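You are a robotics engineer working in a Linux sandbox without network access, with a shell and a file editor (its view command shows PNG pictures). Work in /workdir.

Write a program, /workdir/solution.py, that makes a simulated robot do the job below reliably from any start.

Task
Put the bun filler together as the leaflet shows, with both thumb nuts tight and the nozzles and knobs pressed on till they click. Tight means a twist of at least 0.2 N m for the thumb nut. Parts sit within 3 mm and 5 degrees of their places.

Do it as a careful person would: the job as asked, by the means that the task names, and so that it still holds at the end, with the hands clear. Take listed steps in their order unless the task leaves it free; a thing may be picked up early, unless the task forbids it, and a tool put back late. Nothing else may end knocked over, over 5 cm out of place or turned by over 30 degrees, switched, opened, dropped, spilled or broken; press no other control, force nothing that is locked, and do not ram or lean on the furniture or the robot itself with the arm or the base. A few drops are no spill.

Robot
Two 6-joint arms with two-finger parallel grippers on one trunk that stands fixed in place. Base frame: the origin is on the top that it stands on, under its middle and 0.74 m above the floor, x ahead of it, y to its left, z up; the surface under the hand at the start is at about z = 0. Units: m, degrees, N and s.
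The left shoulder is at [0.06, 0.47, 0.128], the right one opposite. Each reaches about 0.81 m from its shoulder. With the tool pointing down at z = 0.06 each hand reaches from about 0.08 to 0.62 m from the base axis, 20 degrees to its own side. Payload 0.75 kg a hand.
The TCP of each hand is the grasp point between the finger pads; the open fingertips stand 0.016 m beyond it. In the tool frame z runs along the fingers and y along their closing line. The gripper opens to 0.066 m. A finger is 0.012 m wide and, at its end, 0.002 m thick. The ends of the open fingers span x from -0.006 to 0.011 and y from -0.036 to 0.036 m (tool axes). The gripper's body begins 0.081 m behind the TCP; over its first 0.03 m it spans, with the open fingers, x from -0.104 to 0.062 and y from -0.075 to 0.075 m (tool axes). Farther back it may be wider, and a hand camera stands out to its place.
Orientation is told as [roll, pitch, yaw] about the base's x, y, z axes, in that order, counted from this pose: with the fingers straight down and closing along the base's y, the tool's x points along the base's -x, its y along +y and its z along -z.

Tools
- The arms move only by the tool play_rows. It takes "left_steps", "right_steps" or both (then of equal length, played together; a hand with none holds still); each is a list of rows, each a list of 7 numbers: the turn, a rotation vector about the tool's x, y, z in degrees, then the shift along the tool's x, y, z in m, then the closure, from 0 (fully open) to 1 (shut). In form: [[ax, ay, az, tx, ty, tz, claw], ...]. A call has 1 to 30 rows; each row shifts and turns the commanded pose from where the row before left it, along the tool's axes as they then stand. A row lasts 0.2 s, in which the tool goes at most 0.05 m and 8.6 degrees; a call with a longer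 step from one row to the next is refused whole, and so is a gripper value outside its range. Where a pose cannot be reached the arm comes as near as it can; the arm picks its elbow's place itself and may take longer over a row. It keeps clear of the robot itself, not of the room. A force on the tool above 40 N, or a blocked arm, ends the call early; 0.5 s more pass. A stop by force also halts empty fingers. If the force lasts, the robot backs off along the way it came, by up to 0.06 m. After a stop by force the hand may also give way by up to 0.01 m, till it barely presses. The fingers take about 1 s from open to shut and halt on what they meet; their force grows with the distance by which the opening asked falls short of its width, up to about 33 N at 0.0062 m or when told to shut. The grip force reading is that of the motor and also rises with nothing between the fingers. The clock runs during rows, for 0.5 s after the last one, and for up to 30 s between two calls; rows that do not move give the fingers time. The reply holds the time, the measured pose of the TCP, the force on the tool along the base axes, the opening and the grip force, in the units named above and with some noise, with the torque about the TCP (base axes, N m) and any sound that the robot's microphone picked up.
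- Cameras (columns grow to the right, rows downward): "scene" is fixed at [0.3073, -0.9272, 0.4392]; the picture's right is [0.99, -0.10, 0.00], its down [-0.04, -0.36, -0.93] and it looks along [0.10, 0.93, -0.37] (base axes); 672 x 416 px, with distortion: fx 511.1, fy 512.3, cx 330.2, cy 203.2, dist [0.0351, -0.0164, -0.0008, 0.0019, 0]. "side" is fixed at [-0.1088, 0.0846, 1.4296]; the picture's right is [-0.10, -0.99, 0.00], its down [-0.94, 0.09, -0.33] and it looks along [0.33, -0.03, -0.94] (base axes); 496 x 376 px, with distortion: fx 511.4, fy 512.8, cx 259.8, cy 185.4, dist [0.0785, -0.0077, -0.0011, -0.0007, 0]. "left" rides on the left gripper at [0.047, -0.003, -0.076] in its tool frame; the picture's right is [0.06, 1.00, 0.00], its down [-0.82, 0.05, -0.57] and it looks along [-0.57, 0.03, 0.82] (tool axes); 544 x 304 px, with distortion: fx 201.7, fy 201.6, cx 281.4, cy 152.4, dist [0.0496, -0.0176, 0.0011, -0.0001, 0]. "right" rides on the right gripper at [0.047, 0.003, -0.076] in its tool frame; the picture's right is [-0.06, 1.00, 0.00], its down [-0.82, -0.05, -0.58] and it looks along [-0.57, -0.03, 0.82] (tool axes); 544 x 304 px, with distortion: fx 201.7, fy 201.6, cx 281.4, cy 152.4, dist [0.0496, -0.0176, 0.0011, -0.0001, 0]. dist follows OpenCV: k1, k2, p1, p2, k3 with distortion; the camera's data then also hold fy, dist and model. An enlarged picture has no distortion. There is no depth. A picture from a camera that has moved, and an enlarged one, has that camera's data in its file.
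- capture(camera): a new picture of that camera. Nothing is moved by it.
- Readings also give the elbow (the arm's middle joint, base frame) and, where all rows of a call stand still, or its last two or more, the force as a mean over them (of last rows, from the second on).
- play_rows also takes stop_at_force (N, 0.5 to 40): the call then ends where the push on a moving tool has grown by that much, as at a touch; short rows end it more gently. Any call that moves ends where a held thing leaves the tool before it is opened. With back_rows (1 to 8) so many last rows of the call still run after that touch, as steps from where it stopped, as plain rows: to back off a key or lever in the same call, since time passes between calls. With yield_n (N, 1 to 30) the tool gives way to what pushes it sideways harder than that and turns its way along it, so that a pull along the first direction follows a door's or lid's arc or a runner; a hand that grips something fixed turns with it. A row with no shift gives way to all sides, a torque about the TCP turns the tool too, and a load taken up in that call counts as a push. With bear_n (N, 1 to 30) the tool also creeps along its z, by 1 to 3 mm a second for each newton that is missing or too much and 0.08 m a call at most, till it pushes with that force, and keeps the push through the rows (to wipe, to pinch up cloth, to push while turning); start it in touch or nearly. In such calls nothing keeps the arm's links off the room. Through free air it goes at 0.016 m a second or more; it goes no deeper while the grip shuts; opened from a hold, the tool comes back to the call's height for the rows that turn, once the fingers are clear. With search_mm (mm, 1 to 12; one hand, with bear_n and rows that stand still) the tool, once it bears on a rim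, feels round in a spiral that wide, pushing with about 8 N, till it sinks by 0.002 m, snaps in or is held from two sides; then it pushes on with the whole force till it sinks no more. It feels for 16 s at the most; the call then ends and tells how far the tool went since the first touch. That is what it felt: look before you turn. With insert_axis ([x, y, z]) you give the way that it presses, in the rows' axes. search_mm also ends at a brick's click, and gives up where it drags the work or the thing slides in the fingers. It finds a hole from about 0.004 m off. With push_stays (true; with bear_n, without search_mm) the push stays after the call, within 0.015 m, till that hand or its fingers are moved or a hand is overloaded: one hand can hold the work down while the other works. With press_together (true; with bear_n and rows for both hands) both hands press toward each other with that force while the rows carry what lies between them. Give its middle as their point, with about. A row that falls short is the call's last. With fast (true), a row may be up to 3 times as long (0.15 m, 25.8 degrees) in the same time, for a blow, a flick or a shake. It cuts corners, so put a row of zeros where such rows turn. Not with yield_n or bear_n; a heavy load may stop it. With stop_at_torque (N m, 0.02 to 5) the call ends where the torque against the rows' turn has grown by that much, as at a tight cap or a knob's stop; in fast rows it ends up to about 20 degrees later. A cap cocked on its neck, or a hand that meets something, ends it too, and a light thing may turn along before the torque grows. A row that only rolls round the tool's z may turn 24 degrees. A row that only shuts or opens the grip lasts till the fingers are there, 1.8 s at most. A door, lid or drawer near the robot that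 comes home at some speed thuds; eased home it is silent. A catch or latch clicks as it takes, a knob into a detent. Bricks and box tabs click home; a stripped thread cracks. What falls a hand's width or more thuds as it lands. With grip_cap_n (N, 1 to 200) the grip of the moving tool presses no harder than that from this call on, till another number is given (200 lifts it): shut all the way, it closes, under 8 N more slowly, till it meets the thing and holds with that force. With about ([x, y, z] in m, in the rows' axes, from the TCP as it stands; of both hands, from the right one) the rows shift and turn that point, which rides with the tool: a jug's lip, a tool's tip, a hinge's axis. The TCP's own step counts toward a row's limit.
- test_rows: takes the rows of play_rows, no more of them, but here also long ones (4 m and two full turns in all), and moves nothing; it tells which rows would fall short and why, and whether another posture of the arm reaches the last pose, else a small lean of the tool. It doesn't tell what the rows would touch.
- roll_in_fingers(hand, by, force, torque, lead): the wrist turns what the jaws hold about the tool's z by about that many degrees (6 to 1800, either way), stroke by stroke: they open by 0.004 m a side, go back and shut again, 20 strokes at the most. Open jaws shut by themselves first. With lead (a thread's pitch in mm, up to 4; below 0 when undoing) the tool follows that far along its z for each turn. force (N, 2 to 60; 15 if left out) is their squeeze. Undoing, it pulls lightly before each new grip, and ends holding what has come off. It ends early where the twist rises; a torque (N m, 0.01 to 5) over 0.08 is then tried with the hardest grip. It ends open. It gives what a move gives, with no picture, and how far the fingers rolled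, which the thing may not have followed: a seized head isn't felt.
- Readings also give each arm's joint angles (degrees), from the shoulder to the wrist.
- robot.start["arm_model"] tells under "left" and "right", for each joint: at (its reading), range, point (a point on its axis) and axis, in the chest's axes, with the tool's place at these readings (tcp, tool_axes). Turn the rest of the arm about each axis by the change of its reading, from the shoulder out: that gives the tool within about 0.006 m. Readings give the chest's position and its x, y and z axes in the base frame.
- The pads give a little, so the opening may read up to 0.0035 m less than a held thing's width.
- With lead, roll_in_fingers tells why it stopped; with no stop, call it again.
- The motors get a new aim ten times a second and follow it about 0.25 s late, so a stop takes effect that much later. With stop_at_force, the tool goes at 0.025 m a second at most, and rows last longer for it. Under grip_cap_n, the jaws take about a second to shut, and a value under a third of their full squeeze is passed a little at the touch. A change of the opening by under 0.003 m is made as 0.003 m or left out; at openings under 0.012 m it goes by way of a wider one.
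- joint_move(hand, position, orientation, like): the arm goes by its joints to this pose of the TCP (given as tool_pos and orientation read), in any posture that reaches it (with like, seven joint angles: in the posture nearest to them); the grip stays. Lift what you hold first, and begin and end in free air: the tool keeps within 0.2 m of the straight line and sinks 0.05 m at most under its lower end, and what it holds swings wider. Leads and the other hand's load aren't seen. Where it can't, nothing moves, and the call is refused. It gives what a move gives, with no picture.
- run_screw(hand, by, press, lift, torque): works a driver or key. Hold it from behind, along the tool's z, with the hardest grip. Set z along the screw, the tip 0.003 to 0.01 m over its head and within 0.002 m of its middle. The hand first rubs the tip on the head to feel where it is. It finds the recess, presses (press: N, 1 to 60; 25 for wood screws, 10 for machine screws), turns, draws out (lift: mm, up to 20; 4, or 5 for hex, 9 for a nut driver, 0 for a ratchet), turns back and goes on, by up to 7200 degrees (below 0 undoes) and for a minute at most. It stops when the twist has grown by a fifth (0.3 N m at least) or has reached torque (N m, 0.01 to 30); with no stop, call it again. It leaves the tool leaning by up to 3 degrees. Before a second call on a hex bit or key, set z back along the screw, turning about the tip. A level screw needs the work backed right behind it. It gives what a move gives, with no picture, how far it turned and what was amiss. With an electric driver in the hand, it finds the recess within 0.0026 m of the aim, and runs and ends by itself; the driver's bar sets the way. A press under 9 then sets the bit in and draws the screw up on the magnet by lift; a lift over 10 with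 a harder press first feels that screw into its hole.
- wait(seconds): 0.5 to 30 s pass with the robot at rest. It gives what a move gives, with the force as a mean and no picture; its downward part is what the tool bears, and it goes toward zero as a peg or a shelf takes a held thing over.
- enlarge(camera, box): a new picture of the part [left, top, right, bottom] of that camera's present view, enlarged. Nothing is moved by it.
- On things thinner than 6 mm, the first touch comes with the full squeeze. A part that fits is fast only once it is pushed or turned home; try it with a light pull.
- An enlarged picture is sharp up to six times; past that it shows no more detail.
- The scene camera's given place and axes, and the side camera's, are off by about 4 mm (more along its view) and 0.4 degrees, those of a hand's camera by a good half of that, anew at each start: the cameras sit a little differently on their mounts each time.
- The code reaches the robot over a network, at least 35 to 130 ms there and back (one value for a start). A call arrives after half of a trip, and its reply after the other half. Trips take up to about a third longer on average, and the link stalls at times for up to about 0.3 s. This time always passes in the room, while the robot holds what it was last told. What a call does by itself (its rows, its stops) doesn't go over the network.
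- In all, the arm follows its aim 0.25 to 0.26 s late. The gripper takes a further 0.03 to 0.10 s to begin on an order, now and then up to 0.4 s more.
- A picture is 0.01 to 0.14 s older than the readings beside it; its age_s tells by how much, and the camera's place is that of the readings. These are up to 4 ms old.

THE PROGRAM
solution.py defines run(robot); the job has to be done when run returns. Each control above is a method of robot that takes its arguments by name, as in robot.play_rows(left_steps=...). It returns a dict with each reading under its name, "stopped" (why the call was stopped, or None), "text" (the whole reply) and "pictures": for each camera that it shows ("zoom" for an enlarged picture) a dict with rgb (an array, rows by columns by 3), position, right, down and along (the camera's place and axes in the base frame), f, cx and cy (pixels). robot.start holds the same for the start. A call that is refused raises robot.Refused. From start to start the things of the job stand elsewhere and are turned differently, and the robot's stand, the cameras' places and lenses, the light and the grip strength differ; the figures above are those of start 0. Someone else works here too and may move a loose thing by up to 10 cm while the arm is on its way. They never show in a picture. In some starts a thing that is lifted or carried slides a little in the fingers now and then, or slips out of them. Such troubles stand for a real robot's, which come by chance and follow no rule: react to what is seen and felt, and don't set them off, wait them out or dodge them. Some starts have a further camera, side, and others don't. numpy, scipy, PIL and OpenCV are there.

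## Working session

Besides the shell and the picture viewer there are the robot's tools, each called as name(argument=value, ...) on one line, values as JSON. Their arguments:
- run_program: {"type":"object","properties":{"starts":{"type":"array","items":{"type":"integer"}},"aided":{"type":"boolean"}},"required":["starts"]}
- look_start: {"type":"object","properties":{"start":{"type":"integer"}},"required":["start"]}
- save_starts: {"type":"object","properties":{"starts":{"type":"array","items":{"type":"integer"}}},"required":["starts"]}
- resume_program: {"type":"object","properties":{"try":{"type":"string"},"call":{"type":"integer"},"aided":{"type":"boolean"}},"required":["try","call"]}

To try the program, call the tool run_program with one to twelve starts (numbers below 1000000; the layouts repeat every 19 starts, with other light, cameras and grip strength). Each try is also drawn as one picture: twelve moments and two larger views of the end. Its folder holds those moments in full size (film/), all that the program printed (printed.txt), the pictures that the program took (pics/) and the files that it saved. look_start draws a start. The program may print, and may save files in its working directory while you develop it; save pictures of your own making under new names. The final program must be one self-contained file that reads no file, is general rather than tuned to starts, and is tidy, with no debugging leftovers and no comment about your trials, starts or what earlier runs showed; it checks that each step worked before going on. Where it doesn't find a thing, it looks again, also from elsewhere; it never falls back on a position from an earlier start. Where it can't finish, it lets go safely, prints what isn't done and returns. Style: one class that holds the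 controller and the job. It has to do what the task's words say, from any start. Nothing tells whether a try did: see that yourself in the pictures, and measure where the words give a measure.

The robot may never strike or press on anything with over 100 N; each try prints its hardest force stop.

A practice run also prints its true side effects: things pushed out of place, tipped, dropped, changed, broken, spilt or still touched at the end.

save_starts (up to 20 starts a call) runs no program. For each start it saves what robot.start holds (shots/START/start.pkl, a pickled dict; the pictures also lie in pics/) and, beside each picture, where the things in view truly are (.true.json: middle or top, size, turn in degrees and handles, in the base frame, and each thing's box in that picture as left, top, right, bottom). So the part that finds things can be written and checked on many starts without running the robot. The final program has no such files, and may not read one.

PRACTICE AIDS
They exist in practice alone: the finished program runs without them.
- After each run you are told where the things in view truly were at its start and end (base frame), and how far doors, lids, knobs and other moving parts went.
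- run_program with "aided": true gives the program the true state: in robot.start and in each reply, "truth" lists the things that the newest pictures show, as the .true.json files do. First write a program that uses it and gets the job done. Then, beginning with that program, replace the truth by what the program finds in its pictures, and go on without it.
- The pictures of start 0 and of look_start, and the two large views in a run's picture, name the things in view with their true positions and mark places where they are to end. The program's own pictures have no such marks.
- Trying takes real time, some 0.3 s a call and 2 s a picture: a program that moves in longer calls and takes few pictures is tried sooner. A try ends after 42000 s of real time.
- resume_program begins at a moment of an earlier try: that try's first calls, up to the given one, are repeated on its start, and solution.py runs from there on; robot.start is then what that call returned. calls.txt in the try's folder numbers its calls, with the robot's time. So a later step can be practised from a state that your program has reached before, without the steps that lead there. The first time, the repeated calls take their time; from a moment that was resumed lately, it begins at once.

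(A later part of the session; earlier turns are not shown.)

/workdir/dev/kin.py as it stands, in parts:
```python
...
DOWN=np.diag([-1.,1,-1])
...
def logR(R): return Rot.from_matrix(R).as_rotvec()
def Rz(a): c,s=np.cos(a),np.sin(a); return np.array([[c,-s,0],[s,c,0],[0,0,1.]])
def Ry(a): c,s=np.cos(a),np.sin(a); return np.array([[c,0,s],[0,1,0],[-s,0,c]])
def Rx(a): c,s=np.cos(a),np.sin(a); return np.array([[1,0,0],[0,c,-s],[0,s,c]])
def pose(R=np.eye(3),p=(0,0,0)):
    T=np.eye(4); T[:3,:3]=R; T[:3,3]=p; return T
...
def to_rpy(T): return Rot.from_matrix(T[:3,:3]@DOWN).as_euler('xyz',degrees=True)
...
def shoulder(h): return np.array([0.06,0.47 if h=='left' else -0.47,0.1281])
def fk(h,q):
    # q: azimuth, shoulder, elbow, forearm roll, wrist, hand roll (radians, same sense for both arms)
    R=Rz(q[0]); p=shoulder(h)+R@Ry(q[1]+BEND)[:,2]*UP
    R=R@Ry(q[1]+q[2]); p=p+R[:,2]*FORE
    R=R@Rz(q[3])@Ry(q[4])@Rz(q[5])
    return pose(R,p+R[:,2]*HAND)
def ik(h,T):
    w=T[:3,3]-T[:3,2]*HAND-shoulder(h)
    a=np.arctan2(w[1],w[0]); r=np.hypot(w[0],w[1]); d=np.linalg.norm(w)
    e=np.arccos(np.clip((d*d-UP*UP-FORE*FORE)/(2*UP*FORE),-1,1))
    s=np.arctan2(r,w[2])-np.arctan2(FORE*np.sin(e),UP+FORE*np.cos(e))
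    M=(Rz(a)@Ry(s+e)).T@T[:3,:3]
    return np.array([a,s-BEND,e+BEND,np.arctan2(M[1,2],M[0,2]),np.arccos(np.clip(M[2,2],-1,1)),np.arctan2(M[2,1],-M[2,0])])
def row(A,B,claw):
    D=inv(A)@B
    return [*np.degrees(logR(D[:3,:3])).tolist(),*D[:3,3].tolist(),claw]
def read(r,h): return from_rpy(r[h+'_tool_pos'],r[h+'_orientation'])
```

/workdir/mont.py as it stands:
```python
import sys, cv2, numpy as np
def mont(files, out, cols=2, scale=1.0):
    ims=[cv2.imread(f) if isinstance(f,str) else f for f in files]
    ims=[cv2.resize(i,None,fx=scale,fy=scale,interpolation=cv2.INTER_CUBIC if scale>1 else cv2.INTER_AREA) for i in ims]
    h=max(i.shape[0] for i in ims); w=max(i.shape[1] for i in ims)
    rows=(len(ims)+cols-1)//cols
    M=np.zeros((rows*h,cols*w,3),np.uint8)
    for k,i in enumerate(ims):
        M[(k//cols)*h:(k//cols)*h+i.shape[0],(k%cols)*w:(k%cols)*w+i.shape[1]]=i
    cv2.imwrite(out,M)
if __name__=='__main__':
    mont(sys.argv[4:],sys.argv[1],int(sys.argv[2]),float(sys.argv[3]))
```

run_program(starts=[0,21], aided=true)

```text
start 0: the program ran to its end; ended at 90 s after 90 calls; force stops 0; side effects: none; picture: runs/005_start0/film.png
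truly, at the start (base frame, m): filler base middle [0.404, 0.005, 0.076], turned -90.0 degrees; inlet valve middle [0.282, 0.111, 0.011], turned -2.0 degrees; outlet valve middle [0.475, -0.188, 0.011], turned 172.0 degrees; pump barrel middle [0.193, 0.233, 0.035], turned -137.0 degrees; piston middle [0.638, -0.284, 0.044], turned 81.0 degrees; rod guide middle [0.47, -0.263, 0.008], turned 119.0 degrees; inlet valve middle [0.323, -0.285, 0.011], turned 68.0 degrees; outlet valve middle [0.444, -0.332, 0.011], turned -169.0 degrees; pump barrel middle [0.245, 0.395, 0.035], turned -36.0 degrees; piston middle [0.156, -0.262, 0.044], turned -156.0 degrees; rod guide middle [0.513, -0.074, 0.008], turned -97.0 degrees; clamp plate middle [0.17, 0.075, 0.005], turned 67.0 degrees; push bar middle [0.381, 0.266, 0.007], turned -153.0 degrees; hopper lid middle [0.585, 0.338, 0.018], turned 109.0 degrees; thumb nut middle [0.34, -0.228, 0.011], turned 26.0 degrees; nozzle middle [0.169, -0.168, 0.018], turned 114.0 degrees
truly, at the end (base frame, m): filler base middle [0.404, 0.005, 0.076], turned -90.0 degrees; inlet valve middle [0.282, 0.111, 0.011], turned -2.0 degrees; outlet valve middle [0.475, -0.188, 0.011], turned 172.0 degrees; pump barrel middle [0.193, 0.233, 0.035], turned -137.0 degrees; piston middle [0.638, -0.284, 0.044], turned 81.0 degrees; rod guide middle [0.47, -0.263, 0.008], turned 119.0 degrees; inlet valve middle [0.323, -0.285, 0.011], turned 68.0 degrees; outlet valve middle [0.444, -0.332, 0.011], turned -169.0 degrees; pump barrel middle [0.245, 0.395, 0.035], turned -36.0 degrees; piston middle [0.156, -0.262, 0.044], turned -156.0 degrees; rod guide middle [0.513, -0.074, 0.008], turned -97.0 degrees; clamp plate middle [0.17,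 0.075, 0.005], turned 67.0 degrees; push bar middle [0.381, 0.266, 0.007], turned -153.0 degrees; hopper lid middle [0.585, 0.338, 0.018], turned 109.0 degrees; thumb nut middle [0.34, -0.228, 0.011], turned 26.0 degrees; nozzle middle [0.169, -0.168, 0.018], turned 114.0 degrees
.41] None
3.1 1 [0.18 0.66 0.37 0.14 0.29 0.25] [0.23 1.33 0.47 0.14 0.34 0.26] None
3.0 1 [0.28 0.53 0.43 0.15 0.35 0.43] [0.18 1.19 0.56 0.19 0.3  0.2 ] None
2.9 1 [0.31 0.49 0.31 0.05 0.41 0.43] [ 0.28  1.04  0.71 -0.08  0.08  0.36] None
2.8 1 [0.33 0.43 0.31 0.05 0.48 0.44] [ 0.36  1.02  0.51 -0.03  0.21  0.33] None
2.7 1 [0.29 0.32 0.41 0.15 0.49 0.41] [0.24 0.95 0.46 0.11 0.22 0.22] None
2.6 1 [ 0.35  0.33  0.38 -0.04  0.29  0.52] [0.16 0.89 0.4  0.18 0.35 0.14] None
2.5 1 [0.27 0.45 0.24 0.05 0.43 0.44] [0.14 0.72 0.56 0.26 0.37 0.22] None
2.4 1 [0.23 0.3  0.36 0.15 0.46 0.39] [0.19 0.66 0.36 0.08 0.37 0.25] None
2.3 1 [0.12 0.48 0.27 0.23 0.48 0.28] [0.19 0.58 0.45 0.15 0.37 0.25] None
2.2 1 [0.21 0.39 0.42 0.04 0.21 0.32] [ 0.21  0.41  0.59 -0.04  0.05  0.23] None
2.1 1 [0.2  0.38 0.38 0.14 0.36 0.32] [0.19 0.38 0.61 0.06 0.17 0.31] None
2.0 1 [0.14 0.42 0.18 0.24 0.42 0.26] [0.26 0.4  0.49 0.15 0.36 0.39] None
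1.9 1 [0.14 0.35 0.22 0.34 0.56 0.25] [ 0.29  0.32  0.66 -0.02  0.02  0.39] None
1.8 1 [0.18 0.26 0.27 0.15 0.38 0.36] [0.3  0.23 0.64 0.07 0.23 0.4 ] None
1.7 1 [0.   0.2  0.35 0.25 0.28 0.18] [0.22 0.21 0.7  0.16 0.3  0.32] None
1.6 1 [0.02 0.14 0.46 0.35 0.32 0.19] [0.15 0.2  0.69 0.08 0.05 0.23] None
1.5 1 [-0.14  0.21  0.44  0.44  0.38  0.02] [0.27 0.2  0.73 0.07 0.03 0.34] None
1.4 1 [-0.03  0.13  0.49  0.26  0.2   0.11] [0.22 0.11 0.87 0.16 0.08 0.19] None
1.3 1 [-0.02  0.04  0.57  0.37  0.11  0.11] [0.19 0.29 0.59 0.35 0.27 0.17] None
1.2 1 [0.02 0.02 0.69 0.46 0.11 0.14] [ 0.16  0.24  0.61  0.16 -0.05  0.12] None
1.1 1 [0.13 0.26 0.61 0.06 0.11 0.32] [ 0.14  0.16  0.84  0.26 -0.1   0.09] None
1.0 1 [0.12 0.19 0.53 0.16 0.27 0.31] [ 0.22  0.15  0.79 -0.04  0.13  0.15] None
4.0 3 [-0.1   1.19  0.13 -0.03 -0.31 -0.03] [-0.21  2.74 -0.46 -0.15  0.16 -0.21] None
1.0 3 [ 0.41 -0.28  1.31  0.16  0.15  0.69] [0.23 0.13 0.99 0.19 0.11 0.08] None
1.0 16 [-0.    1.15  0.09 -0.16 -0.07  0.06] [-0.04  1.12  0.64 -0.19 -0.36 -0.02] None
4.0 3 [-0.38  1.39 -0.18 -0.15 -0.28 -0.33] [-0.3   2.05  0.82 -0.09 -0.95 -0.45] None
1.0 3 [ 0.19 -0.1   0.79  0.17  0.2   0.38] [0.19 0.25 0.66 0.19 0.32 0.14] None
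1.0 15 [-0.06  1.11 -0.33 -0.16  0.39  0.01] [ 0.03  1.54  0.31 -0.15 -0.25  0.05] None
4.0 3 [-0.31  1.75 -0.34 -0.27 -0.28 -0.47] [-0.17  2.33  0.4  -0.27 -0.77 -0.33] None
1.0 3 [-0.12  0.27  0.55  0.44  0.29 -0.01] [ 0.43 -0.01  1.46  0.1  -0.2   0.36] None
1.0 17 [-0.25  0.96 -0.13 -0.25  0.04 -0.49] [-0.05  1.22  0.4   0.01 -0.16 -0.22] None

start 21: the program ran to its end; ended at 96 s after 90 calls; force stops 0; side effects: none; picture: runs/005_start21/film.png
truly, at the start (base frame, m): filler base middle [0.444, -0.091, 0.076], turned 84.0 degrees; inlet valve middle [0.361, 0.19, 0.011], turned -115.0 degrees; outlet valve middle [0.227, -0.109, 0.011], turned -44.0 degrees; pump barrel middle [0.322, -0.034, 0.035], turned 90.0 degrees; piston middle [0.378, -0.299, 0.044], turned -159.0 degrees; rod guide middle [0.153, -0.201, 0.008], turned 134.0 degrees; inlet valve middle [0.316, -0.152, 0.011], turned -35.0 degrees; outlet valve middle [0.433, -0.369, 0.011], turned -27.0 degrees; pump barrel middle [0.14, 0.161, 0.035], turned 97.0 degrees; piston middle [0.267, -0.182, 0.044], turned 15.0 degrees; rod guide middle [0.552, -0.323, 0.008], turned 123.0 degrees; clamp plate middle [0.225, 0.343, 0.005], turned -46.0 degrees; push bar middle [0.436, 0.22, 0.007], turned 98.0 degrees; hopper lid middle [0.558, 0.269, 0.018], turned -29.0 degrees; thumb nut middle [0.285, -0.393, 0.011], turned -58.0 degrees; nozzle middle [0.122, -0.311, 0.018], turned -147.0 degrees
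truly, at the end (base frame, m): filler base middle [0.444, -0.091, 0.076], turned 84.0 degrees; inlet valve middle [0.361, 0.19, 0.011], turned -115.0 degrees; outlet valve middle [0.227, -0.109, 0.011], turned -44.0 degrees; pump barrel middle [0.322, -0.034, 0.035], turned 90.0 degrees; piston middle [0.378, -0.299, 0.044], turned -159.0 degrees; rod guide middle [0.153, -0.201, 0.008], turned 134.0 degrees; inlet valve middle [0.316, -0.152, 0.011], turned -35.0 degrees; outlet valve middle [0.433, -0.369, 0.011], turned -27.0 degrees; pump barrel middle [0.14, 0.161, 0.035], turned 97.0 degrees; piston middle [0.267, -0.182, 0.044], turned 15.0 degrees; rod guide middle [0.552, -0.323, 0.008], turned 123.0 degrees; clamp plate middle [0.225, 0.343, 0.005], turned -46.0 degrees; push bar middle [0.436, 0.22, 0.007], turned 98.0 degrees; hopper lid middle [0.558, 0.269, 0.018], turned -29.0 degrees; thumb nut middle [0.285, -0.393, 0.011], turned -58.0 degrees; nozzle middle [0.122, -0.311, 0.018], turned -147.0 degrees
  0.48 0.08 0.06 0.31] None
3.1 1 [0.32 0.43 0.46 0.18 0.21 0.68] [0.27 1.45 0.62 0.06 0.09 0.38] None
3.0 1 [0.24 0.33 0.54 0.27 0.25 0.5 ] [0.18 1.4  0.6  0.15 0.26 0.39] None
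2.9 1 [0.16 0.31 0.46 0.27 0.25 0.5 ] [0.1  1.2  0.57 0.27 0.29 0.31] None
2.8 1 [0.21 0.22 0.47 0.07 0.31 0.52] [0.14 1.19 0.51 0.25 0.39 0.34] None
2.7 1 [0.11 0.29 0.36 0.16 0.38 0.41] [0.08 1.12 0.51 0.3  0.36 0.37] None
2.6 1 [0.06 0.36 0.31 0.15 0.36 0.34] [0.12 0.98 0.24 0.07 0.34 0.19] None
2.5 1 [-0.03  0.32  0.4   0.15  0.21  0.23] [0.19 0.82 0.22 0.12 0.42 0.17] None
2.4 1 [0.08 0.35 0.27 0.25 0.31 0.34] [0.14 0.78 0.17 0.19 0.52 0.21] None
2.3 1 [-0.05  0.36  0.36  0.34  0.31  0.21] [0.13 0.74 0.16 0.27 0.58 0.2 ] None
2.2 1 [0.09 0.4  0.22 0.03 0.4  0.12] [ 0.18  0.6   0.28  0.   -0.14  0.3 ] None
2.1 1 [ 0.15  0.38  0.22  0.13  0.43 -0.03] [0.22 0.53 0.34 0.12 0.07 0.34] None
2.0 1 [ 0.09  0.3   0.27  0.22  0.58 -0.09] [0.19 0.41 0.45 0.22 0.18 0.41] None
1.9 1 [ 0.    0.29  0.39  0.25 -0.04 -0.11] [0.24 0.46 0.42 0.02 0.32 0.45] None
1.8 1 [ 0.    0.19  0.46  0.34  0.1  -0.11] [0.22 0.41 0.48 0.12 0.41 0.52] None
1.7 1 [ 0.1   0.1   0.52  0.06 -0.01  0.05] [0.14 0.36 0.57 0.15 0.18 0.44] None
1.6 1 [0.15 0.15 0.47 0.16 0.   0.1 ] [0.1  0.34 0.58 0.25 0.28 0.49] None
1.5 1 [ 0.    0.16  0.54  0.25  0.13 -0.05] [0.06 0.27 0.67 0.34 0.38 0.46] None
1.4 1 [0.09 0.18 0.4  0.35 0.24 0.03] [0.11 0.41 0.28 0.16 0.37 0.18] None
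1.3 1 [0.19 0.1  0.53 0.07 0.07 0.1 ] [0.03 0.34 0.36 0.21 0.17 0.3 ] None
1.2 1 [0.29 0.13 0.59 0.16 0.18 0.2 ] [-0.07  0.28  0.39  0.1   0.34  0.19] None
1.1 1 [0.21 0.21 0.53 0.25 0.26 0.12] [0.03 0.31 0.41 0.1  0.4  0.28] None
1.0 1 [ 0.24  0.22  0.47 -0.03  0.18  0.21] [0.11 0.36 0.52 0.22 0.44 0.36] None
4.0 3 [-0.24  1.39 -0.28 -0.32 -0.11  0.01] [-0.39  2.43 -0.04 -0.15 -0.36 -0.31] None
1.0 3 [ 0.15  0.22  0.41 -0.05  0.45  0.12] [0.08 0.09 1.04 0.11 0.22 0.12] None
1.0 16 [-0.16  0.47 -0.33 -0.23  0.52 -0.2 ] [-0.02  1.4   0.35 -0.19 -0.34  0.  ] None
4.0 3 [-0.3   1.42 -0.21 -0.25 -0.19 -0.25] [-0.2   2.46  0.03 -0.24 -0.56 -0.04] None
1.0 3 [0.35 0.26 0.18 0.18 0.55 0.64] [0.17 0.2  0.89 0.18 0.04 0.32] None
1.0 15 [-0.23  0.82  0.19 -0.08  0.27 -0.26] [ 0.18  1.44  1.01 -0.27 -0.43  0.3 ] None
4.0 3 [-0.11  1.69 -0.55 -0.42 -0.15  0.02] [-0.15  2.43  0.04 -0.37 -0.49 -0.4 ] None
1.0 3 [0.28 0.27 0.65 0.37 0.18 0.58] [0.37 0.31 0.82 0.03 0.23 0.5 ] None
1.0 17 [-0.57  0.94  0.06 -0.16 -0.12 -0.61] [ 0.19  1.71  0.02 -0.31 -0.41  0.  ] None
```

```bash
cd /workdir; ls -la --time-style=full-iso runs/005_start0/{solution.py,log.pkl} runs/005_start21/{solution.py,log.pkl}; python3 -c "import matplotlib" ; cat > dev/plot.py <<'EOF'
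import numpy as np, cv2
COL=[(200,0,0),(0,0,220),(0,150,0),(0,140,220),(150,0,150),(90,90,90),(150,150,0),(0,0,0)]
def panel(series,title='',w=600,h=260,ylim=None,line=True):
    im=np.full((h,w,3),255,np.uint8)
    xs=np.concatenate([np.asarray(s[0],float) for s in series]); ys=np.concatenate([np.asarray(s[1],float) for s in series])
    x0,x1=xs.min(),xs.max(); y0,y1=ylim or (ys.min(),ys.max())
    if x1==x0: x1+=1
    if y1==y0: y1+=1
    P=lambda x,y:(int(45+(x-x0)/(x1-x0)*(w-55)),int(h-20-(y-y0)/(y1-y0)*(h-40)))
    def ticks(a,b):
        s=10**np.floor(np.log10((b-a)/3)); s*=1 if (b-a)/s<7 else (2 if (b-a)/s<14 else 5)
        return np.arange(np.ceil(a/s),np.floor(b/s)+1)*s
    for y in ticks(y0,y1):
        cv2.line(im,P(x0,y),P(x1,y),(220,220,220) if abs(y)>1e-9 else (150,150,150)); cv2.putText(im,f'{y:.3g}',(2,P(x0,y)[1]+4),0,0.38,(0,0,0))
    for x in ticks(x0,x1):
        cv2.line(im,P(x,y0),P(x,y1),(230,230,230)); cv2.putText(im,f'{x:.3g}',(P(x,y0)[0]-8,h-5),0,0.38,(0,0,0))
    for k,s in enumerate(series):
        pts=[P(x,y) for x,y in zip(s[0],s[1])]
        if line: cv2.polylines(im,[np.array(pts)],False,COL[k%8],1,cv2.LINE_AA)
        for p in pts: cv2.circle(im,p,2,COL[k%8],-1)
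    cv2.putText(im,title,(50,13),0,0.45,(0,0,0))
    return im
def grid(ps,out,cols=2):
    while len(ps)%cols: ps.append(np.full_like(ps[0],255))
    cv2.imwrite(out,np.vstack([np.hstack(ps[i:i+cols]) for i in range(0,len(ps),cols)]))
EOF
python3 - <<'EOF'
import sys; sys.path.insert(0,'dev')
from plot import *
import pickle
ps=[]
for j in range(6):
    S=[]
    for s in (0,21):
        L=pickle.load(open(f'runs/005_start{s}/log.pkl','rb'))
        for h in ('right',):
            S.append((np.arange(len(L)),[l[1][h][j] for l in L]))
    S.append((np.arange(len(L)),[l[1]['left'][j] for l in L]))
    S.append((np.arange(len(L)),[l[0][-1][j] for l in L]))
    ps.append(panel(S,f'joint {j}',w=900,h=330))
grid(ps,'v/a.png')
EOF
```

```text
-rw-r--r-- 1 agent agent 327547 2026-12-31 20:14:45.886719115 +0000 runs/005_start0/log.pkl
-rw-r--r-- 1 agent agent   1643 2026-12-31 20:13:47.311407813 +0000 runs/005_start0/solution.py
-rw-r--r-- 1 agent agent 327547 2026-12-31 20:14:49.737032073 +0000 runs/005_start21/log.pkl
-rw-r--r-- 1 agent agent   1643 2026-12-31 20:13:47.201724264 +0000 runs/005_start21/solution.pyTraceback (most recent call last):
  File "<string>", line 1, in <module>
    import matplotlib
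ModuleNotFoundError: No module named 'matplotlib'
```

View /workdir/v/a.png

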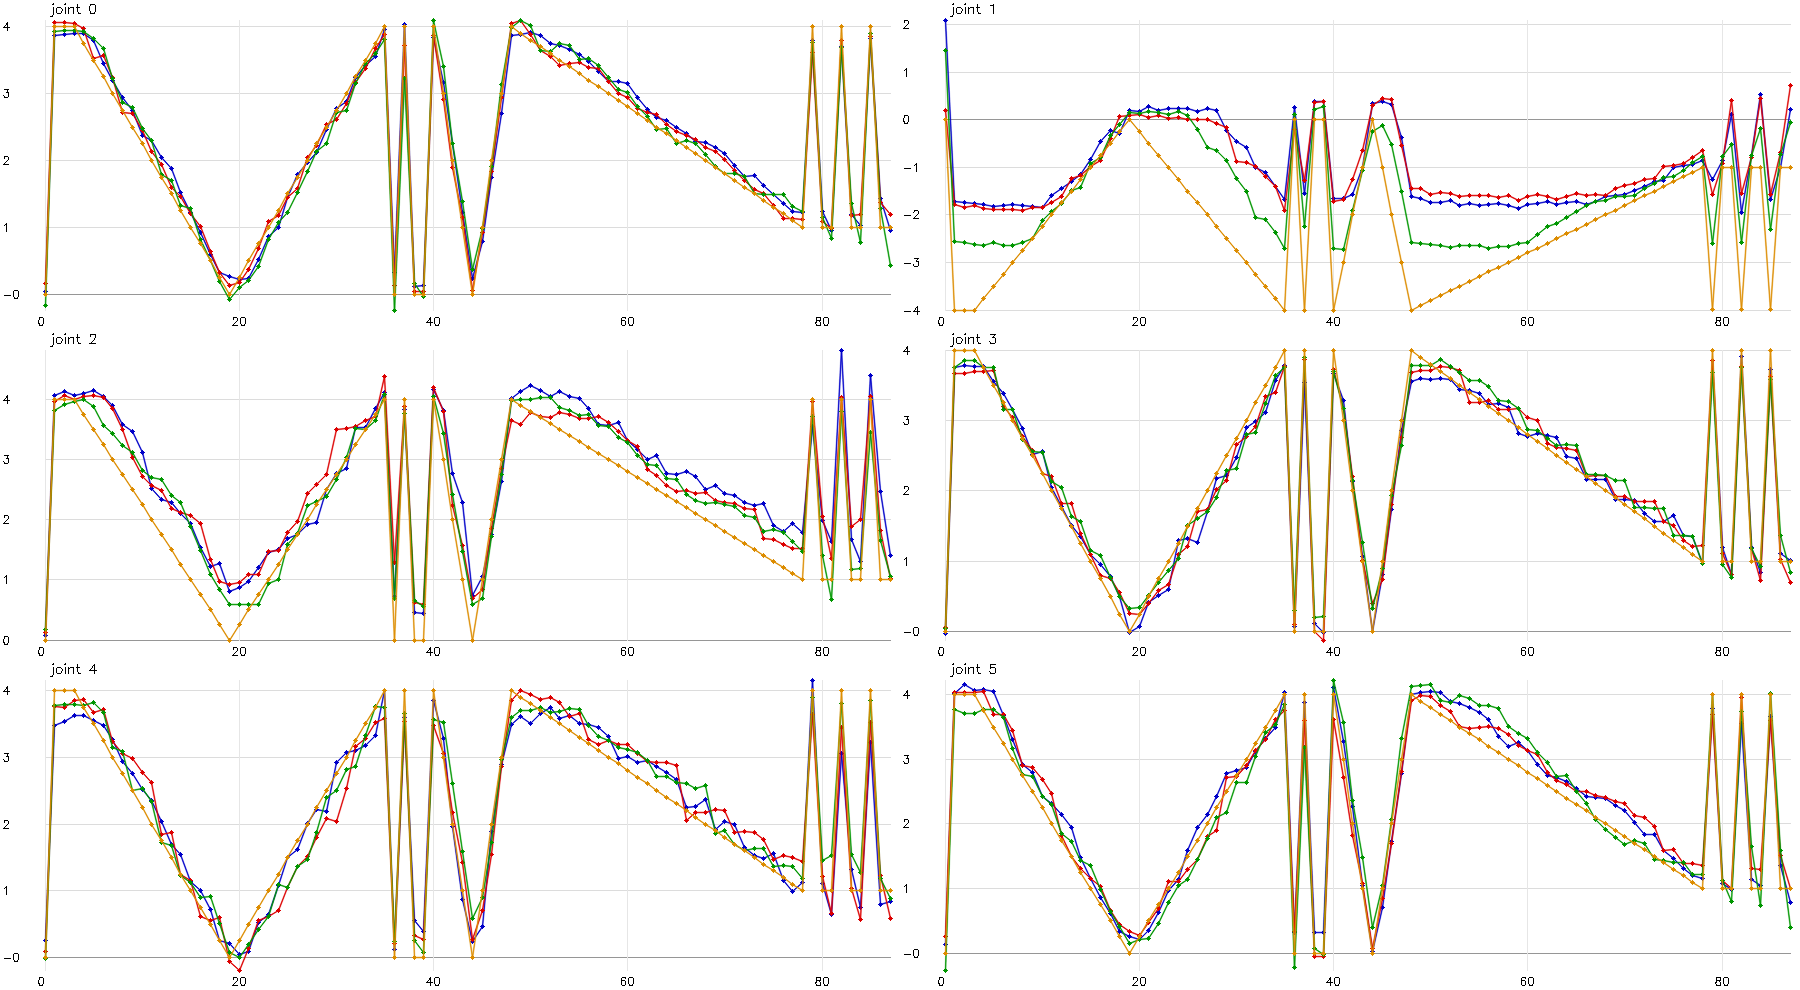

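```bash
cd /workdir; cat >> dev/kin.py <<'EOF'
def jac(h,q):
    T=fk(h,q); J=np.zeros((6,6))
    for j in range(6):
        d=np.zeros(6); d[j]=1e-5; U=fk(h,q+d)
        J[:3,j]=(U[:3,3]-T[:3,3])/1e-5; J[3:,j]=logR(U[:3,:3]@T[:3,:3].T)/1e-5
    return J
EOF
python3 - <<'EOF'
import sys; sys.path.insert(0,'dev')
from plot import *
from kin import *
import pickle
ps=[]
for j in range(6):
    S=[]
    for s,h in ((0,'right'),(21,'right'),(0,'left')):
        L=pickle.load(open(f'runs/005_start{s}/log.pkl','rb'))
        tau=[(jac(h,ik(h,read(l[2],h))).T@np.r_[l[2][h+'_force'],l[2][h+'_torque']])[j] for l in L]
        S.append(([l[1][h][j]-l[0][-1][j] for l in L],tau))
    ps.append(panel(S,f'joint {j} tau vs lag',w=600,h=330,line=False))
grid(ps,'v/a.png',3)
EOF
cat > solution.py <<'EOF'
import sys; sys.path.insert(0,'/workdir/dev')
from kin import *
import pickle
def tool(h,p,tilt=0,yaw=0,roll=0):
    d=np.array(p)-shoulder(h); a=np.arctan2(d[1],d[0])
    return pose(Rz(a)@Ry(-np.radians(tilt))@Rx(np.radians(roll))@Rz(np.radians(yaw))@DOWN,p)
def run(robot):
    log=[]; cmd={}; claw={'left':0,'right':0}
    def jm(h,T):
        r=robot.joint_move(hand=h, position=T[:3,3].tolist(), orientation=to_rpy(T).tolist()); cmd[h]=T; return r
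    def go(h,T):
        a,b=ik(h,cmd[h]),ik(h,T); n=int(np.ceil(max(np.abs(b-a).max()/np.radians(4),np.linalg.norm(T[:3,3]-cmd[h][:3,3])/0.03,1)))
        rows=[]
        for k in range(1,n+1):
            U=fk(h,a+(b-a)*k/n); rows.append(row(cmd[h],U,claw[h])); cmd[h]=U
        for i in range(0,n,30): r=robot.play_rows(**{h+'_steps':rows[i:i+30]})
        if r['stopped']: print(r['stopped'])
        r=robot.play_rows(**{h+'_steps':[[0,0,0,0,0,0,claw[h]]]*3})
        return r
    def shoot(h,r,tag,boxes=((0,0,544,304),(130,0,410,156))):
        P=[robot.enlarge(camera=h,box=list(b))['pictures']['zoom'] for b in boxes]
        log.append(dict(tag=tag,h=h,cmd=cmd[h].copy(),r={k:v for k,v in r.items() if k!='text'},P=P))
    jm('left',tool('left',[0.3,0.45,0.28])); jm('right',tool('right',[0.3,-0.3,0.28]))
    B=np.array(robot.start['truth'][0]['centre']); B[2]=0
    rng=np.random.default_rng(1)
    for h in ('right','left'):
        n=0
        while n<22:
            p=np.array([rng.uniform(0.2,0.44),rng.uniform(-0.25,0.25),rng.uniform(0.2,0.27)])
            if n>=14: p=B+[rng.uniform(-0.05,0.02),rng.uniform(-0.12,-0.05),rng.uniform(0.11,0.14)]
            if n>=14 and h=='left': break
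            T=tool(h,p,rng.uniform(-10,30) if n<14 else rng.uniform(0,15),rng.uniform(-70,70),rng.uniform(-15,15) if n<14 else 0)
            if h=='left' and p[2]<0.22: continue
            q=np.degrees(ik(h,T))
            if q[2]<25 or q[4]>120: continue
            c=T[:3,3]+T[:3,:3]@[0.047,0,-0.076]; al=T[:3,:3]@[-0.45,0,0.89]
            tgt=B+[0,-0.03,0.03]-c
            if n<14 and tgt@al/np.linalg.norm(tgt)<0.9: continue
            if n==14: go(h,tool(h,B+[-0.03,-0.1,0.22]))
            r=go(h,T); shoot(h,r,'base'); n+=1
        go(h,pose(cmd[h][:3,:3],[*cmd[h][:2,3],0.25]))
        go(h,tool(h,[0.3,0.45 if h=='left' else -0.4,0.28]))
    pickle.dump(log,open('log.pkl','wb'))
EOF
```

```text
(no output)
```

View /workdir/v/a.png

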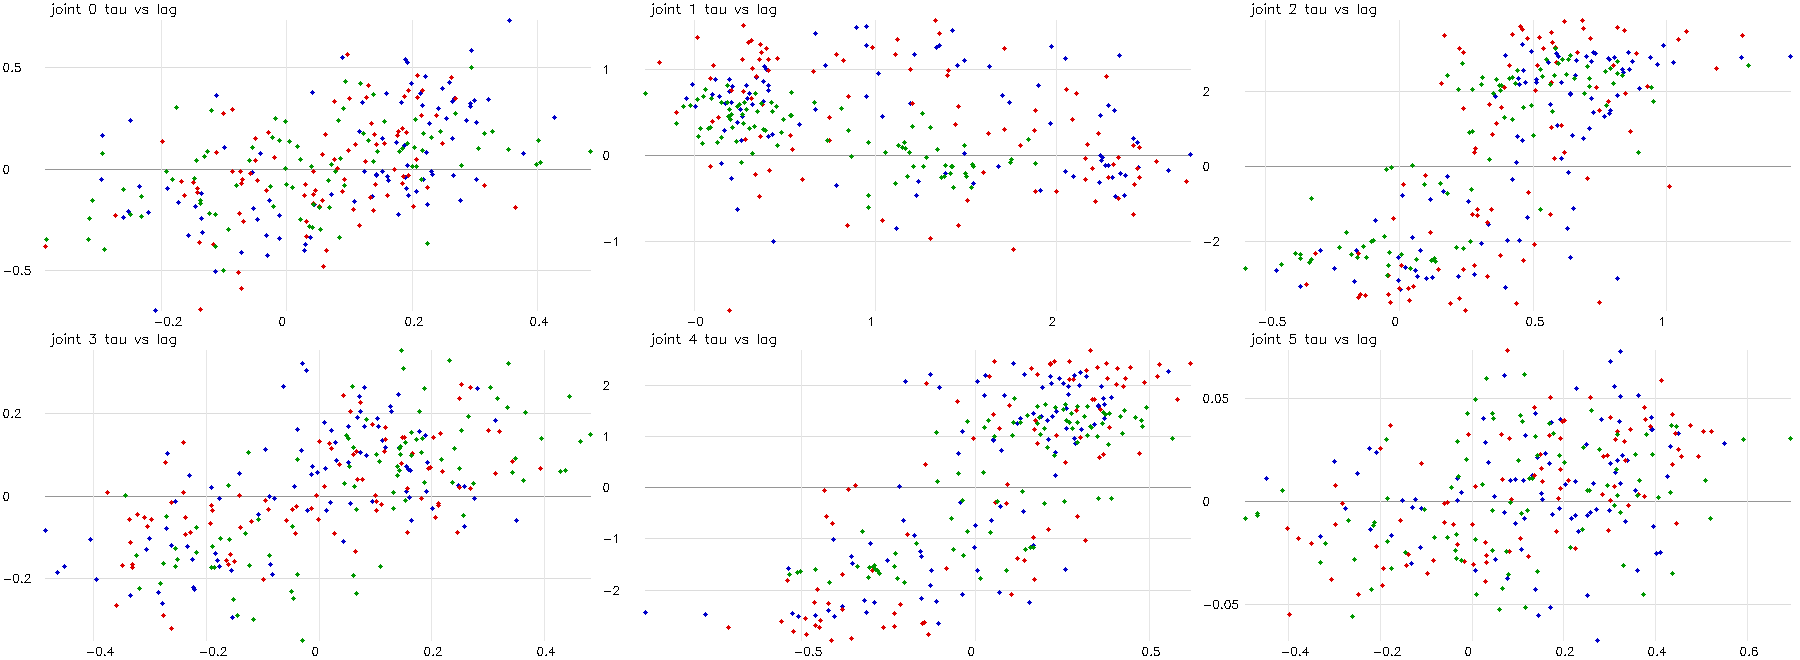

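run_program(starts=[0,19,3], aided=true)

```text
start 0: the program ran to its end; ended at 175 s after 156 calls; force stops 0; side effects: none; picture: runs/006_start0/film.png
truly, at the start (base frame, m): filler base middle [0.404, 0.005, 0.076], turned -90.0 degrees; inlet valve middle [0.282, 0.111, 0.011], turned -2.0 degrees; outlet valve middle [0.475, -0.188, 0.011], turned 172.0 degrees; pump barrel middle [0.193, 0.233, 0.035], turned -137.0 degrees; piston middle [0.638, -0.284, 0.044], turned 81.0 degrees; rod guide middle [0.47, -0.263, 0.008], turned 119.0 degrees; inlet valve middle [0.323, -0.285, 0.011], turned 68.0 degrees; outlet valve middle [0.444, -0.332, 0.011], turned -169.0 degrees; pump barrel middle [0.245, 0.395, 0.035], turned -36.0 degrees; piston middle [0.156, -0.262, 0.044], turned -156.0 degrees; rod guide middle [0.513, -0.074, 0.008], turned -97.0 degrees; clamp plate middle [0.17, 0.075, 0.005], turned 67.0 degrees; push bar middle [0.381, 0.266, 0.007], turned -153.0 degrees; hopper lid middle [0.585, 0.338, 0.018], turned 109.0 degrees; thumb nut middle [0.34, -0.228, 0.011], turned 26.0 degrees; nozzle middle [0.169, -0.168, 0.018], turned 114.0 degrees
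truly, at the end (base frame, m): filler base middle [0.404, 0.005, 0.076], turned -90.0 degrees; inlet valve middle [0.282, 0.111, 0.011], turned -2.0 degrees; outlet valve middle [0.475, -0.188, 0.011], turned 172.0 degrees; pump barrel middle [0.193, 0.233, 0.035], turned -137.0 degrees; piston middle [0.638, -0.284, 0.044], turned 81.0 degrees; rod guide middle [0.47, -0.263, 0.008], turned 119.0 degrees; inlet valve middle [0.323, -0.285, 0.011], turned 68.0 degrees; outlet valve middle [0.444, -0.332, 0.011], turned -169.0 degrees; pump barrel middle [0.245, 0.395, 0.035], turned -36.0 degrees; piston middle [0.156, -0.262, 0.044], turned -156.0 degrees; rod guide middle [0.513, -0.074, 0.008], turned -97.0 degrees; clamp plate middle [0.17, 0.075, 0.005], turned 67.0 degrees; push bar middle [0.381, 0.266, 0.007], turned -153.0 degrees; hopper lid middle [0.585, 0.338, 0.018], turned 109.0 degrees; thumb nut middle [0.34, -0.228, 0.011], turned 26.0 degrees; nozzle middle [0.169, -0.168, 0.018], turned 114.0 degrees

start 19: the program ran to its end; ended at 182 s after 156 calls; force stops 0; side effects: none; picture: runs/006_start19/film.png
truly, at the start (base frame, m): filler base middle [0.404, 0.005, 0.076], turned -90.0 degrees; inlet valve middle [0.282, 0.111, 0.011], turned -2.0 degrees; outlet valve middle [0.475, -0.188, 0.011], turned 172.0 degrees; pump barrel middle [0.193, 0.233, 0.035], turned -137.0 degrees; piston middle [0.638, -0.284, 0.044], turned 81.0 degrees; rod guide middle [0.469, -0.263, 0.008], turned 119.0 degrees; inlet valve middle [0.323, -0.285, 0.011], turned 68.0 degrees; outlet valve middle [0.444, -0.332, 0.011], turned -169.0 degrees; pump barrel middle [0.245, 0.395, 0.035], turned -36.0 degrees; piston middle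 [0.156, -0.262, 0.044], turned -156.0 degrees; rod guide middle [0.513, -0.074, 0.008], turned -97.0 degrees; clamp plate middle [0.17, 0.075, 0.005], turned 67.0 degrees; push bar middle [0.381, 0.266, 0.007], turned -153.0 degrees; hopper lid middle [0.585, 0.338, 0.018], turned 109.0 degrees; thumb nut middle [0.34, -0.228, 0.011], turned 26.0 degrees; nozzle middle [0.169, -0.168, 0.018], turned 114.0 degrees
truly, at the end (base frame, m): filler base middle [0.404, 0.005, 0.076], turned -90.0 degrees; inlet valve middle [0.282, 0.111, 0.011], turned -2.0 degrees; outlet valve middle [0.475, -0.188, 0.011], turned 172.0 degrees; pump barrel middle [0.193, 0.233, 0.035], turned -137.0 degrees; piston middle [0.638, -0.284, 0.044], turned 81.0 degrees; rod guide middle [0.469, -0.263, 0.008], turned 119.0 degrees; inlet valve middle [0.323, -0.285, 0.011], turned 68.0 degrees; outlet valve middle [0.444, -0.332, 0.011], turned -169.0 degrees; pump barrel middle [0.245, 0.395, 0.035], turned -36.0 degrees; piston middle [0.156, -0.262, 0.044], turned -156.0 degrees; rod guide middle [0.513, -0.074, 0.008], turned -97.0 degrees; clamp plate middle [0.17, 0.075, 0.005], turned 67.0 degrees; push bar middle [0.381, 0.266, 0.007], turned -153.0 degrees; hopper lid middle [0.585, 0.338, 0.018], turned 109.0 degrees; thumb nut middle [0.34, -0.228, 0.011], turned 26.0 degrees; nozzle middle [0.169, -0.168, 0.018], turned 114.0 degrees

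start 3: the program ran to its end; ended at 179 s after 156 calls; force stops 0; side effects: none; picture: runs/006_start3/film.png
truly, at the start (base frame, m): filler base middle [0.397, -0.03, 0.076], turned -90.0 degrees; inlet valve middle [0.223, -0.129, 0.011], turned -15.0 degrees; outlet valve middle [0.502, -0.176, 0.011], turned -11.0 degrees; pump barrel middle [0.399, 0.182, 0.035], turned 104.0 degrees; piston middle [0.507, -0.045, 0.044], turned -97.0 degrees; rod guide middle [0.23, -0.391, 0.008], turned -113.0 degrees; inlet valve middle [0.251, -0.2, 0.011], turned -144.0 degrees; outlet valve middle [0.24, 0.138, 0.011], turned 126.0 degrees; pump barrel middle [0.339, 0.258, 0.035], turned 80.0 degrees; piston middle [0.487, -0.255, 0.044], turned 12.0 degrees; rod guide middle [0.404, -0.245, 0.008], turned -90.0 degrees; clamp plate middle [0.129, 0.265, 0.005], turned 46.0 degrees; push bar middle [0.437, 0.275, 0.007], turned -148.0 degrees; hopper lid middle [0.606, 0.331, 0.018], turned 118.0 degrees; thumb nut middle [0.281, -0.08, 0.011], turned -3.0 degrees; nozzle middle [0.169, -0.205, 0.018], turned 171.0 degrees
truly, at the end (base frame, m): filler base middle [0.397, -0.03, 0.076], turned -90.0 degrees; inlet valve middle [0.223, -0.129, 0.011], turned -15.0 degrees; outlet valve middle [0.502, -0.176, 0.011], turned -11.0 degrees; pump barrel middle [0.399, 0.182, 0.035], turned 104.0 degrees; piston middle [0.507, -0.045, 0.044], turned -97.0 degrees; rod guide middle [0.23, -0.391, 0.008], turned -113.0 degrees; inlet valve middle [0.251, -0.2, 0.011], turned -144.0 degrees; outlet valve middle [0.24, 0.138, 0.011], turned 126.0 degrees; pump barrel middle [0.339, 0.258, 0.035], turned 80.0 degrees; piston middle [0.487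, -0.255, 0.044], turned 12.0 degrees; rod guide middle [0.404, -0.245, 0.008], turned -90.0 degrees; clamp plate middle [0.129, 0.265, 0.005], turned 46.0 degrees; push bar middle [0.437, 0.275, 0.007], turned -148.0 degrees; hopper lid middle [0.606, 0.331, 0.018], turned 118.0 degrees; thumb nut middle [0.281, -0.08, 0.011], turned -3.0 degrees; nozzle middle [0.169, -0.205, 0.018], turned 171.0 degrees
```

```bash
cd /workdir; python3 - <<'EOF'
import pickle
from mont import mont
L=pickle.load(open('runs/006_start0/log.pkl','rb'))
ims=[]
for i in (0,3,15,18,20,25):
    ims+=[p['rgb'][:,:,::-1] for p in L[i]['P']]
print([{k:v for k,v in p.items() if k!='rgb'} for p in L[0]['P']], [p['rgb'].shape for p in L[0]['P']])
mont(ims,'v/a.png',4,0.9)
EOF
```

```text
[{'position': array([ 0.2359, -0.1698,  0.3251]), 'right': array([-0.803 ,  0.5438,  0.2439]), 'down': array([0.5779, 0.6103, 0.5419]), 'along': array([ 0.1459,  0.576 , -0.8042]), 'f': 205.4, 'cx': 282.4, 'cy': 154.8, 'age_s': 0.123}, {'position': array([ 0.2359, -0.1697,  0.3251]), 'right': array([-0.803 ,  0.5438,  0.2439]), 'down': array([0.5779, 0.6102, 0.542 ]), 'along': array([ 0.1459,  0.5761, -0.8042]), 'f': 399.4, 'cx': 293.3, 'cy': 298.1, 'age_s': 0.103}] [(307, 544, 3), (307, 544, 3)]
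```

View /workdir/v/a.png

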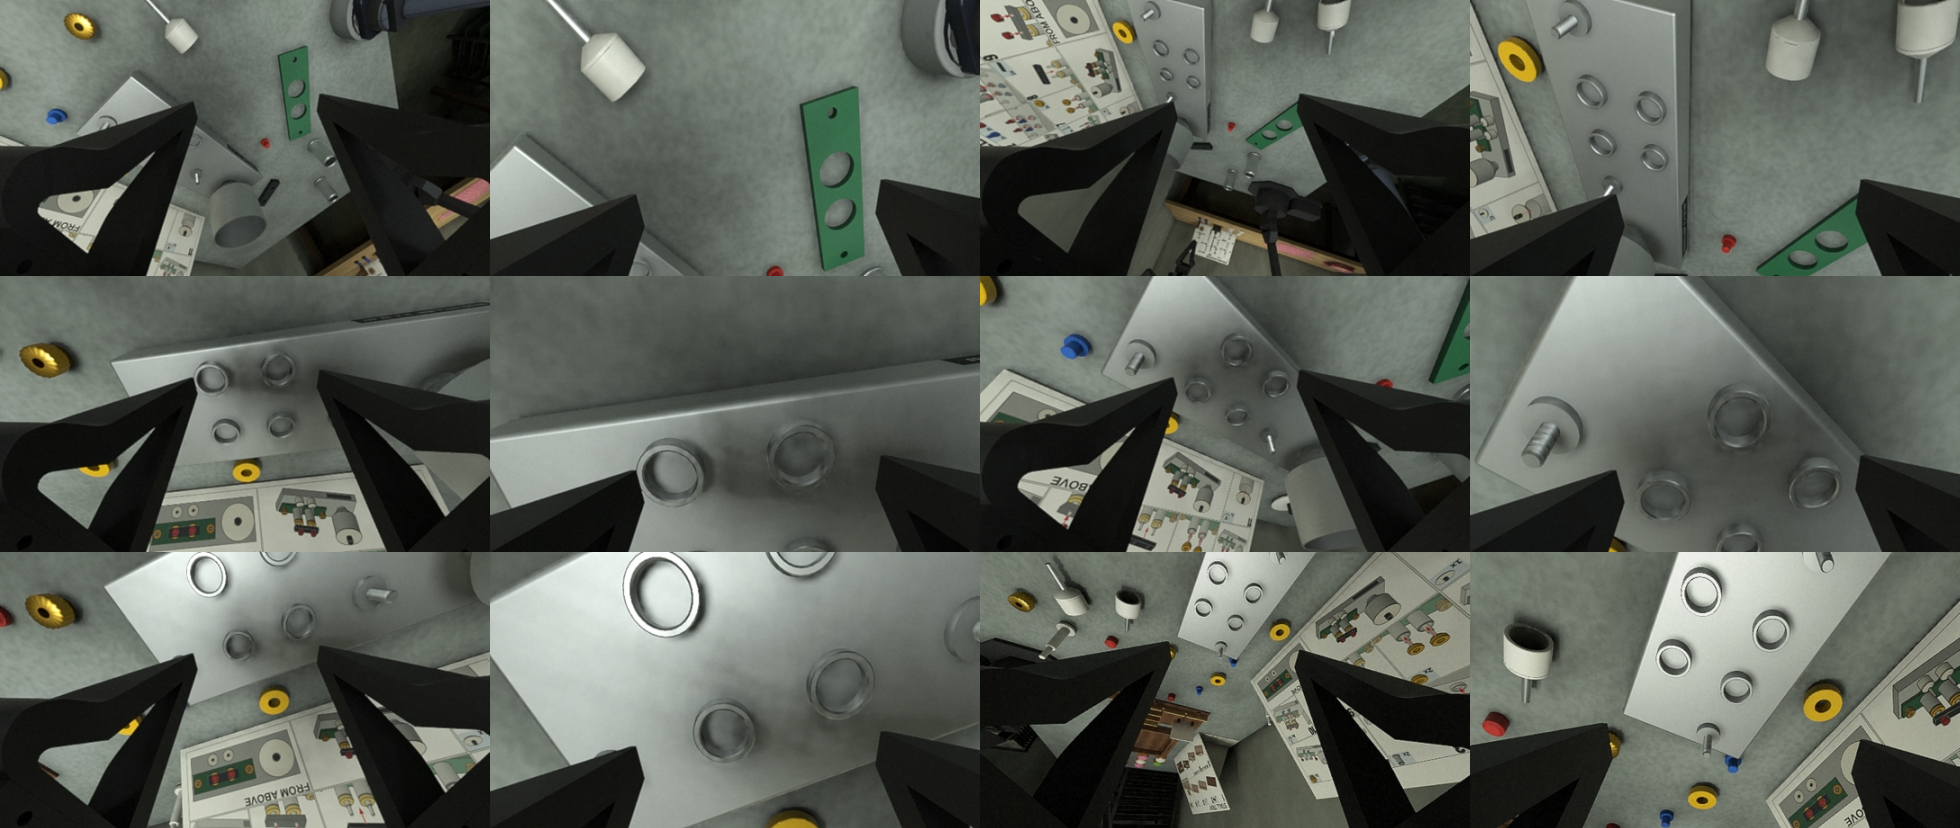

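```bash
cd /workdir; python3 - <<'EOF'
import json, numpy as np
np.set_printoptions(precision=1,suppress=True)
def cam(n):
    j=json.load(open(f'runs/004_start0/pics/{n}_zoom.json')); return j
def bp(j,u,v,z):
    d=np.array(j['along'])+np.array(j['right'])*(u-j['cx'])/j['f']+np.array(j['down'])*(v-j['cy'])/j['f']
    o=np.array(j['position']); return (o+d*(z-o[2])/d[2])*1000
j=cam('061'); s=1.3
for n,u,v,z in [('ring',203,205,.041),('ring',347,190,.041),('ring',222,346,.041),('ring',367,331,.041),('stud',48,226,.041),('stud',499,179,.041),('c',531,73,.032),('c',579,374,.032),('ringL',167,205,.041),('ringR',240,205,.041),('in',175,205,.041),('in',232,205,.041),('sL',18,226,.041),('sR',78,226,.041)]:
    print(n,bp(j,u/s,v/s,z))
j=cam('062')
for n,u,v,z in [('hop',854,189,.151),('hopL',708,189,.151),('hopR',1000,189,.151),('c',749,484,.032)]:
    print(n,bp(j,(u-645)/s,v/s,z))
j=cam('063')
for n,u,v,z in [('h',1387,174,.009),('h',1837,316,.009),('H',1539,221,.009),('H',1683,266,.009),('HL',1485,221,.009),('HR',1594,221,.009),('hL',1373,174,.009),('hR',1402,174,.009),('c',1374,91,.009),('c',1899,254,.009)]:
    print(n,bp(j,(u-1290)/s,v/s,z))
j=cam('052')
def height(j,u,v,xy):
    d=np.array(j['along'])+np.array(j['right'])*(u-j['cx'])/j['f']+np.array(j['down'])*(v-j['cy'])/j['f']
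    o=np.array(j['position']); t=np.linalg.norm(np.array(xy)-o[:2])/np.linalg.norm(d[:2]); return (o+d*t)*1000
for n,u,v,xy in [('studtop',422,224,(.427,-.148)),('collartop',421,300,(.427,-.148)),('collarbot',421,321,(.427,-.148)),('ringtop',211,216,(.37,-.09)),('ringbot',212,244,(.37,-.09)),('edge',370,357,(.404,-.16))]:
    print(n,height(j,u,v,xy))
EOF
```

```text
ring [423.1 -27.4  41. ]
ring [423.7 -81.6  41. ]
ring [367.1 -28.1  41. ]
ring [367.6 -81.9  41. ]
stud [420.6  30.9  41. ]
stud [ 422.4 -138.6   41. ]
c [ 467.5 -158.    32. ]
c [ 346.1 -158.8   32. ]
ringL [424.5 -14.1  41. ]
ringR [421.7 -41.1  41. ]
in [424.2 -17.   41. ]
in [422.  -38.2  41. ]
sL [421.7  42.   41. ]
sR [419.4  19.8  41. ]
hop [408. 117. 151.]
hopL [413.  167.1 151. ]
hopR [403.   66.9 151. ]
c [343.8 167.7  32. ]
h [203.6 153.5   9. ]
h [136.2  -2.4   9. ]
H [181.  100.4   9. ]
H [159.6  50.5   9. ]
HL [183.  119.7   9. ]
HR [179.   80.7   9. ]
hL [204.1 158.5   9. ]
hR [203.1 148.1   9. ]
c [234.6 155.8   9. ]
c [156.2 -27.    9. ]
studtop [ 420.9 -147.1   65.6]
collartop [ 420.9 -147.1   41.5]
collarbot [ 421.  -147.1   34.8]
ringtop [365.  -89.6  43.9]
ringbot [365.1 -89.7  34.6]
edge [ 404.7 -160.1   30.9]
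```

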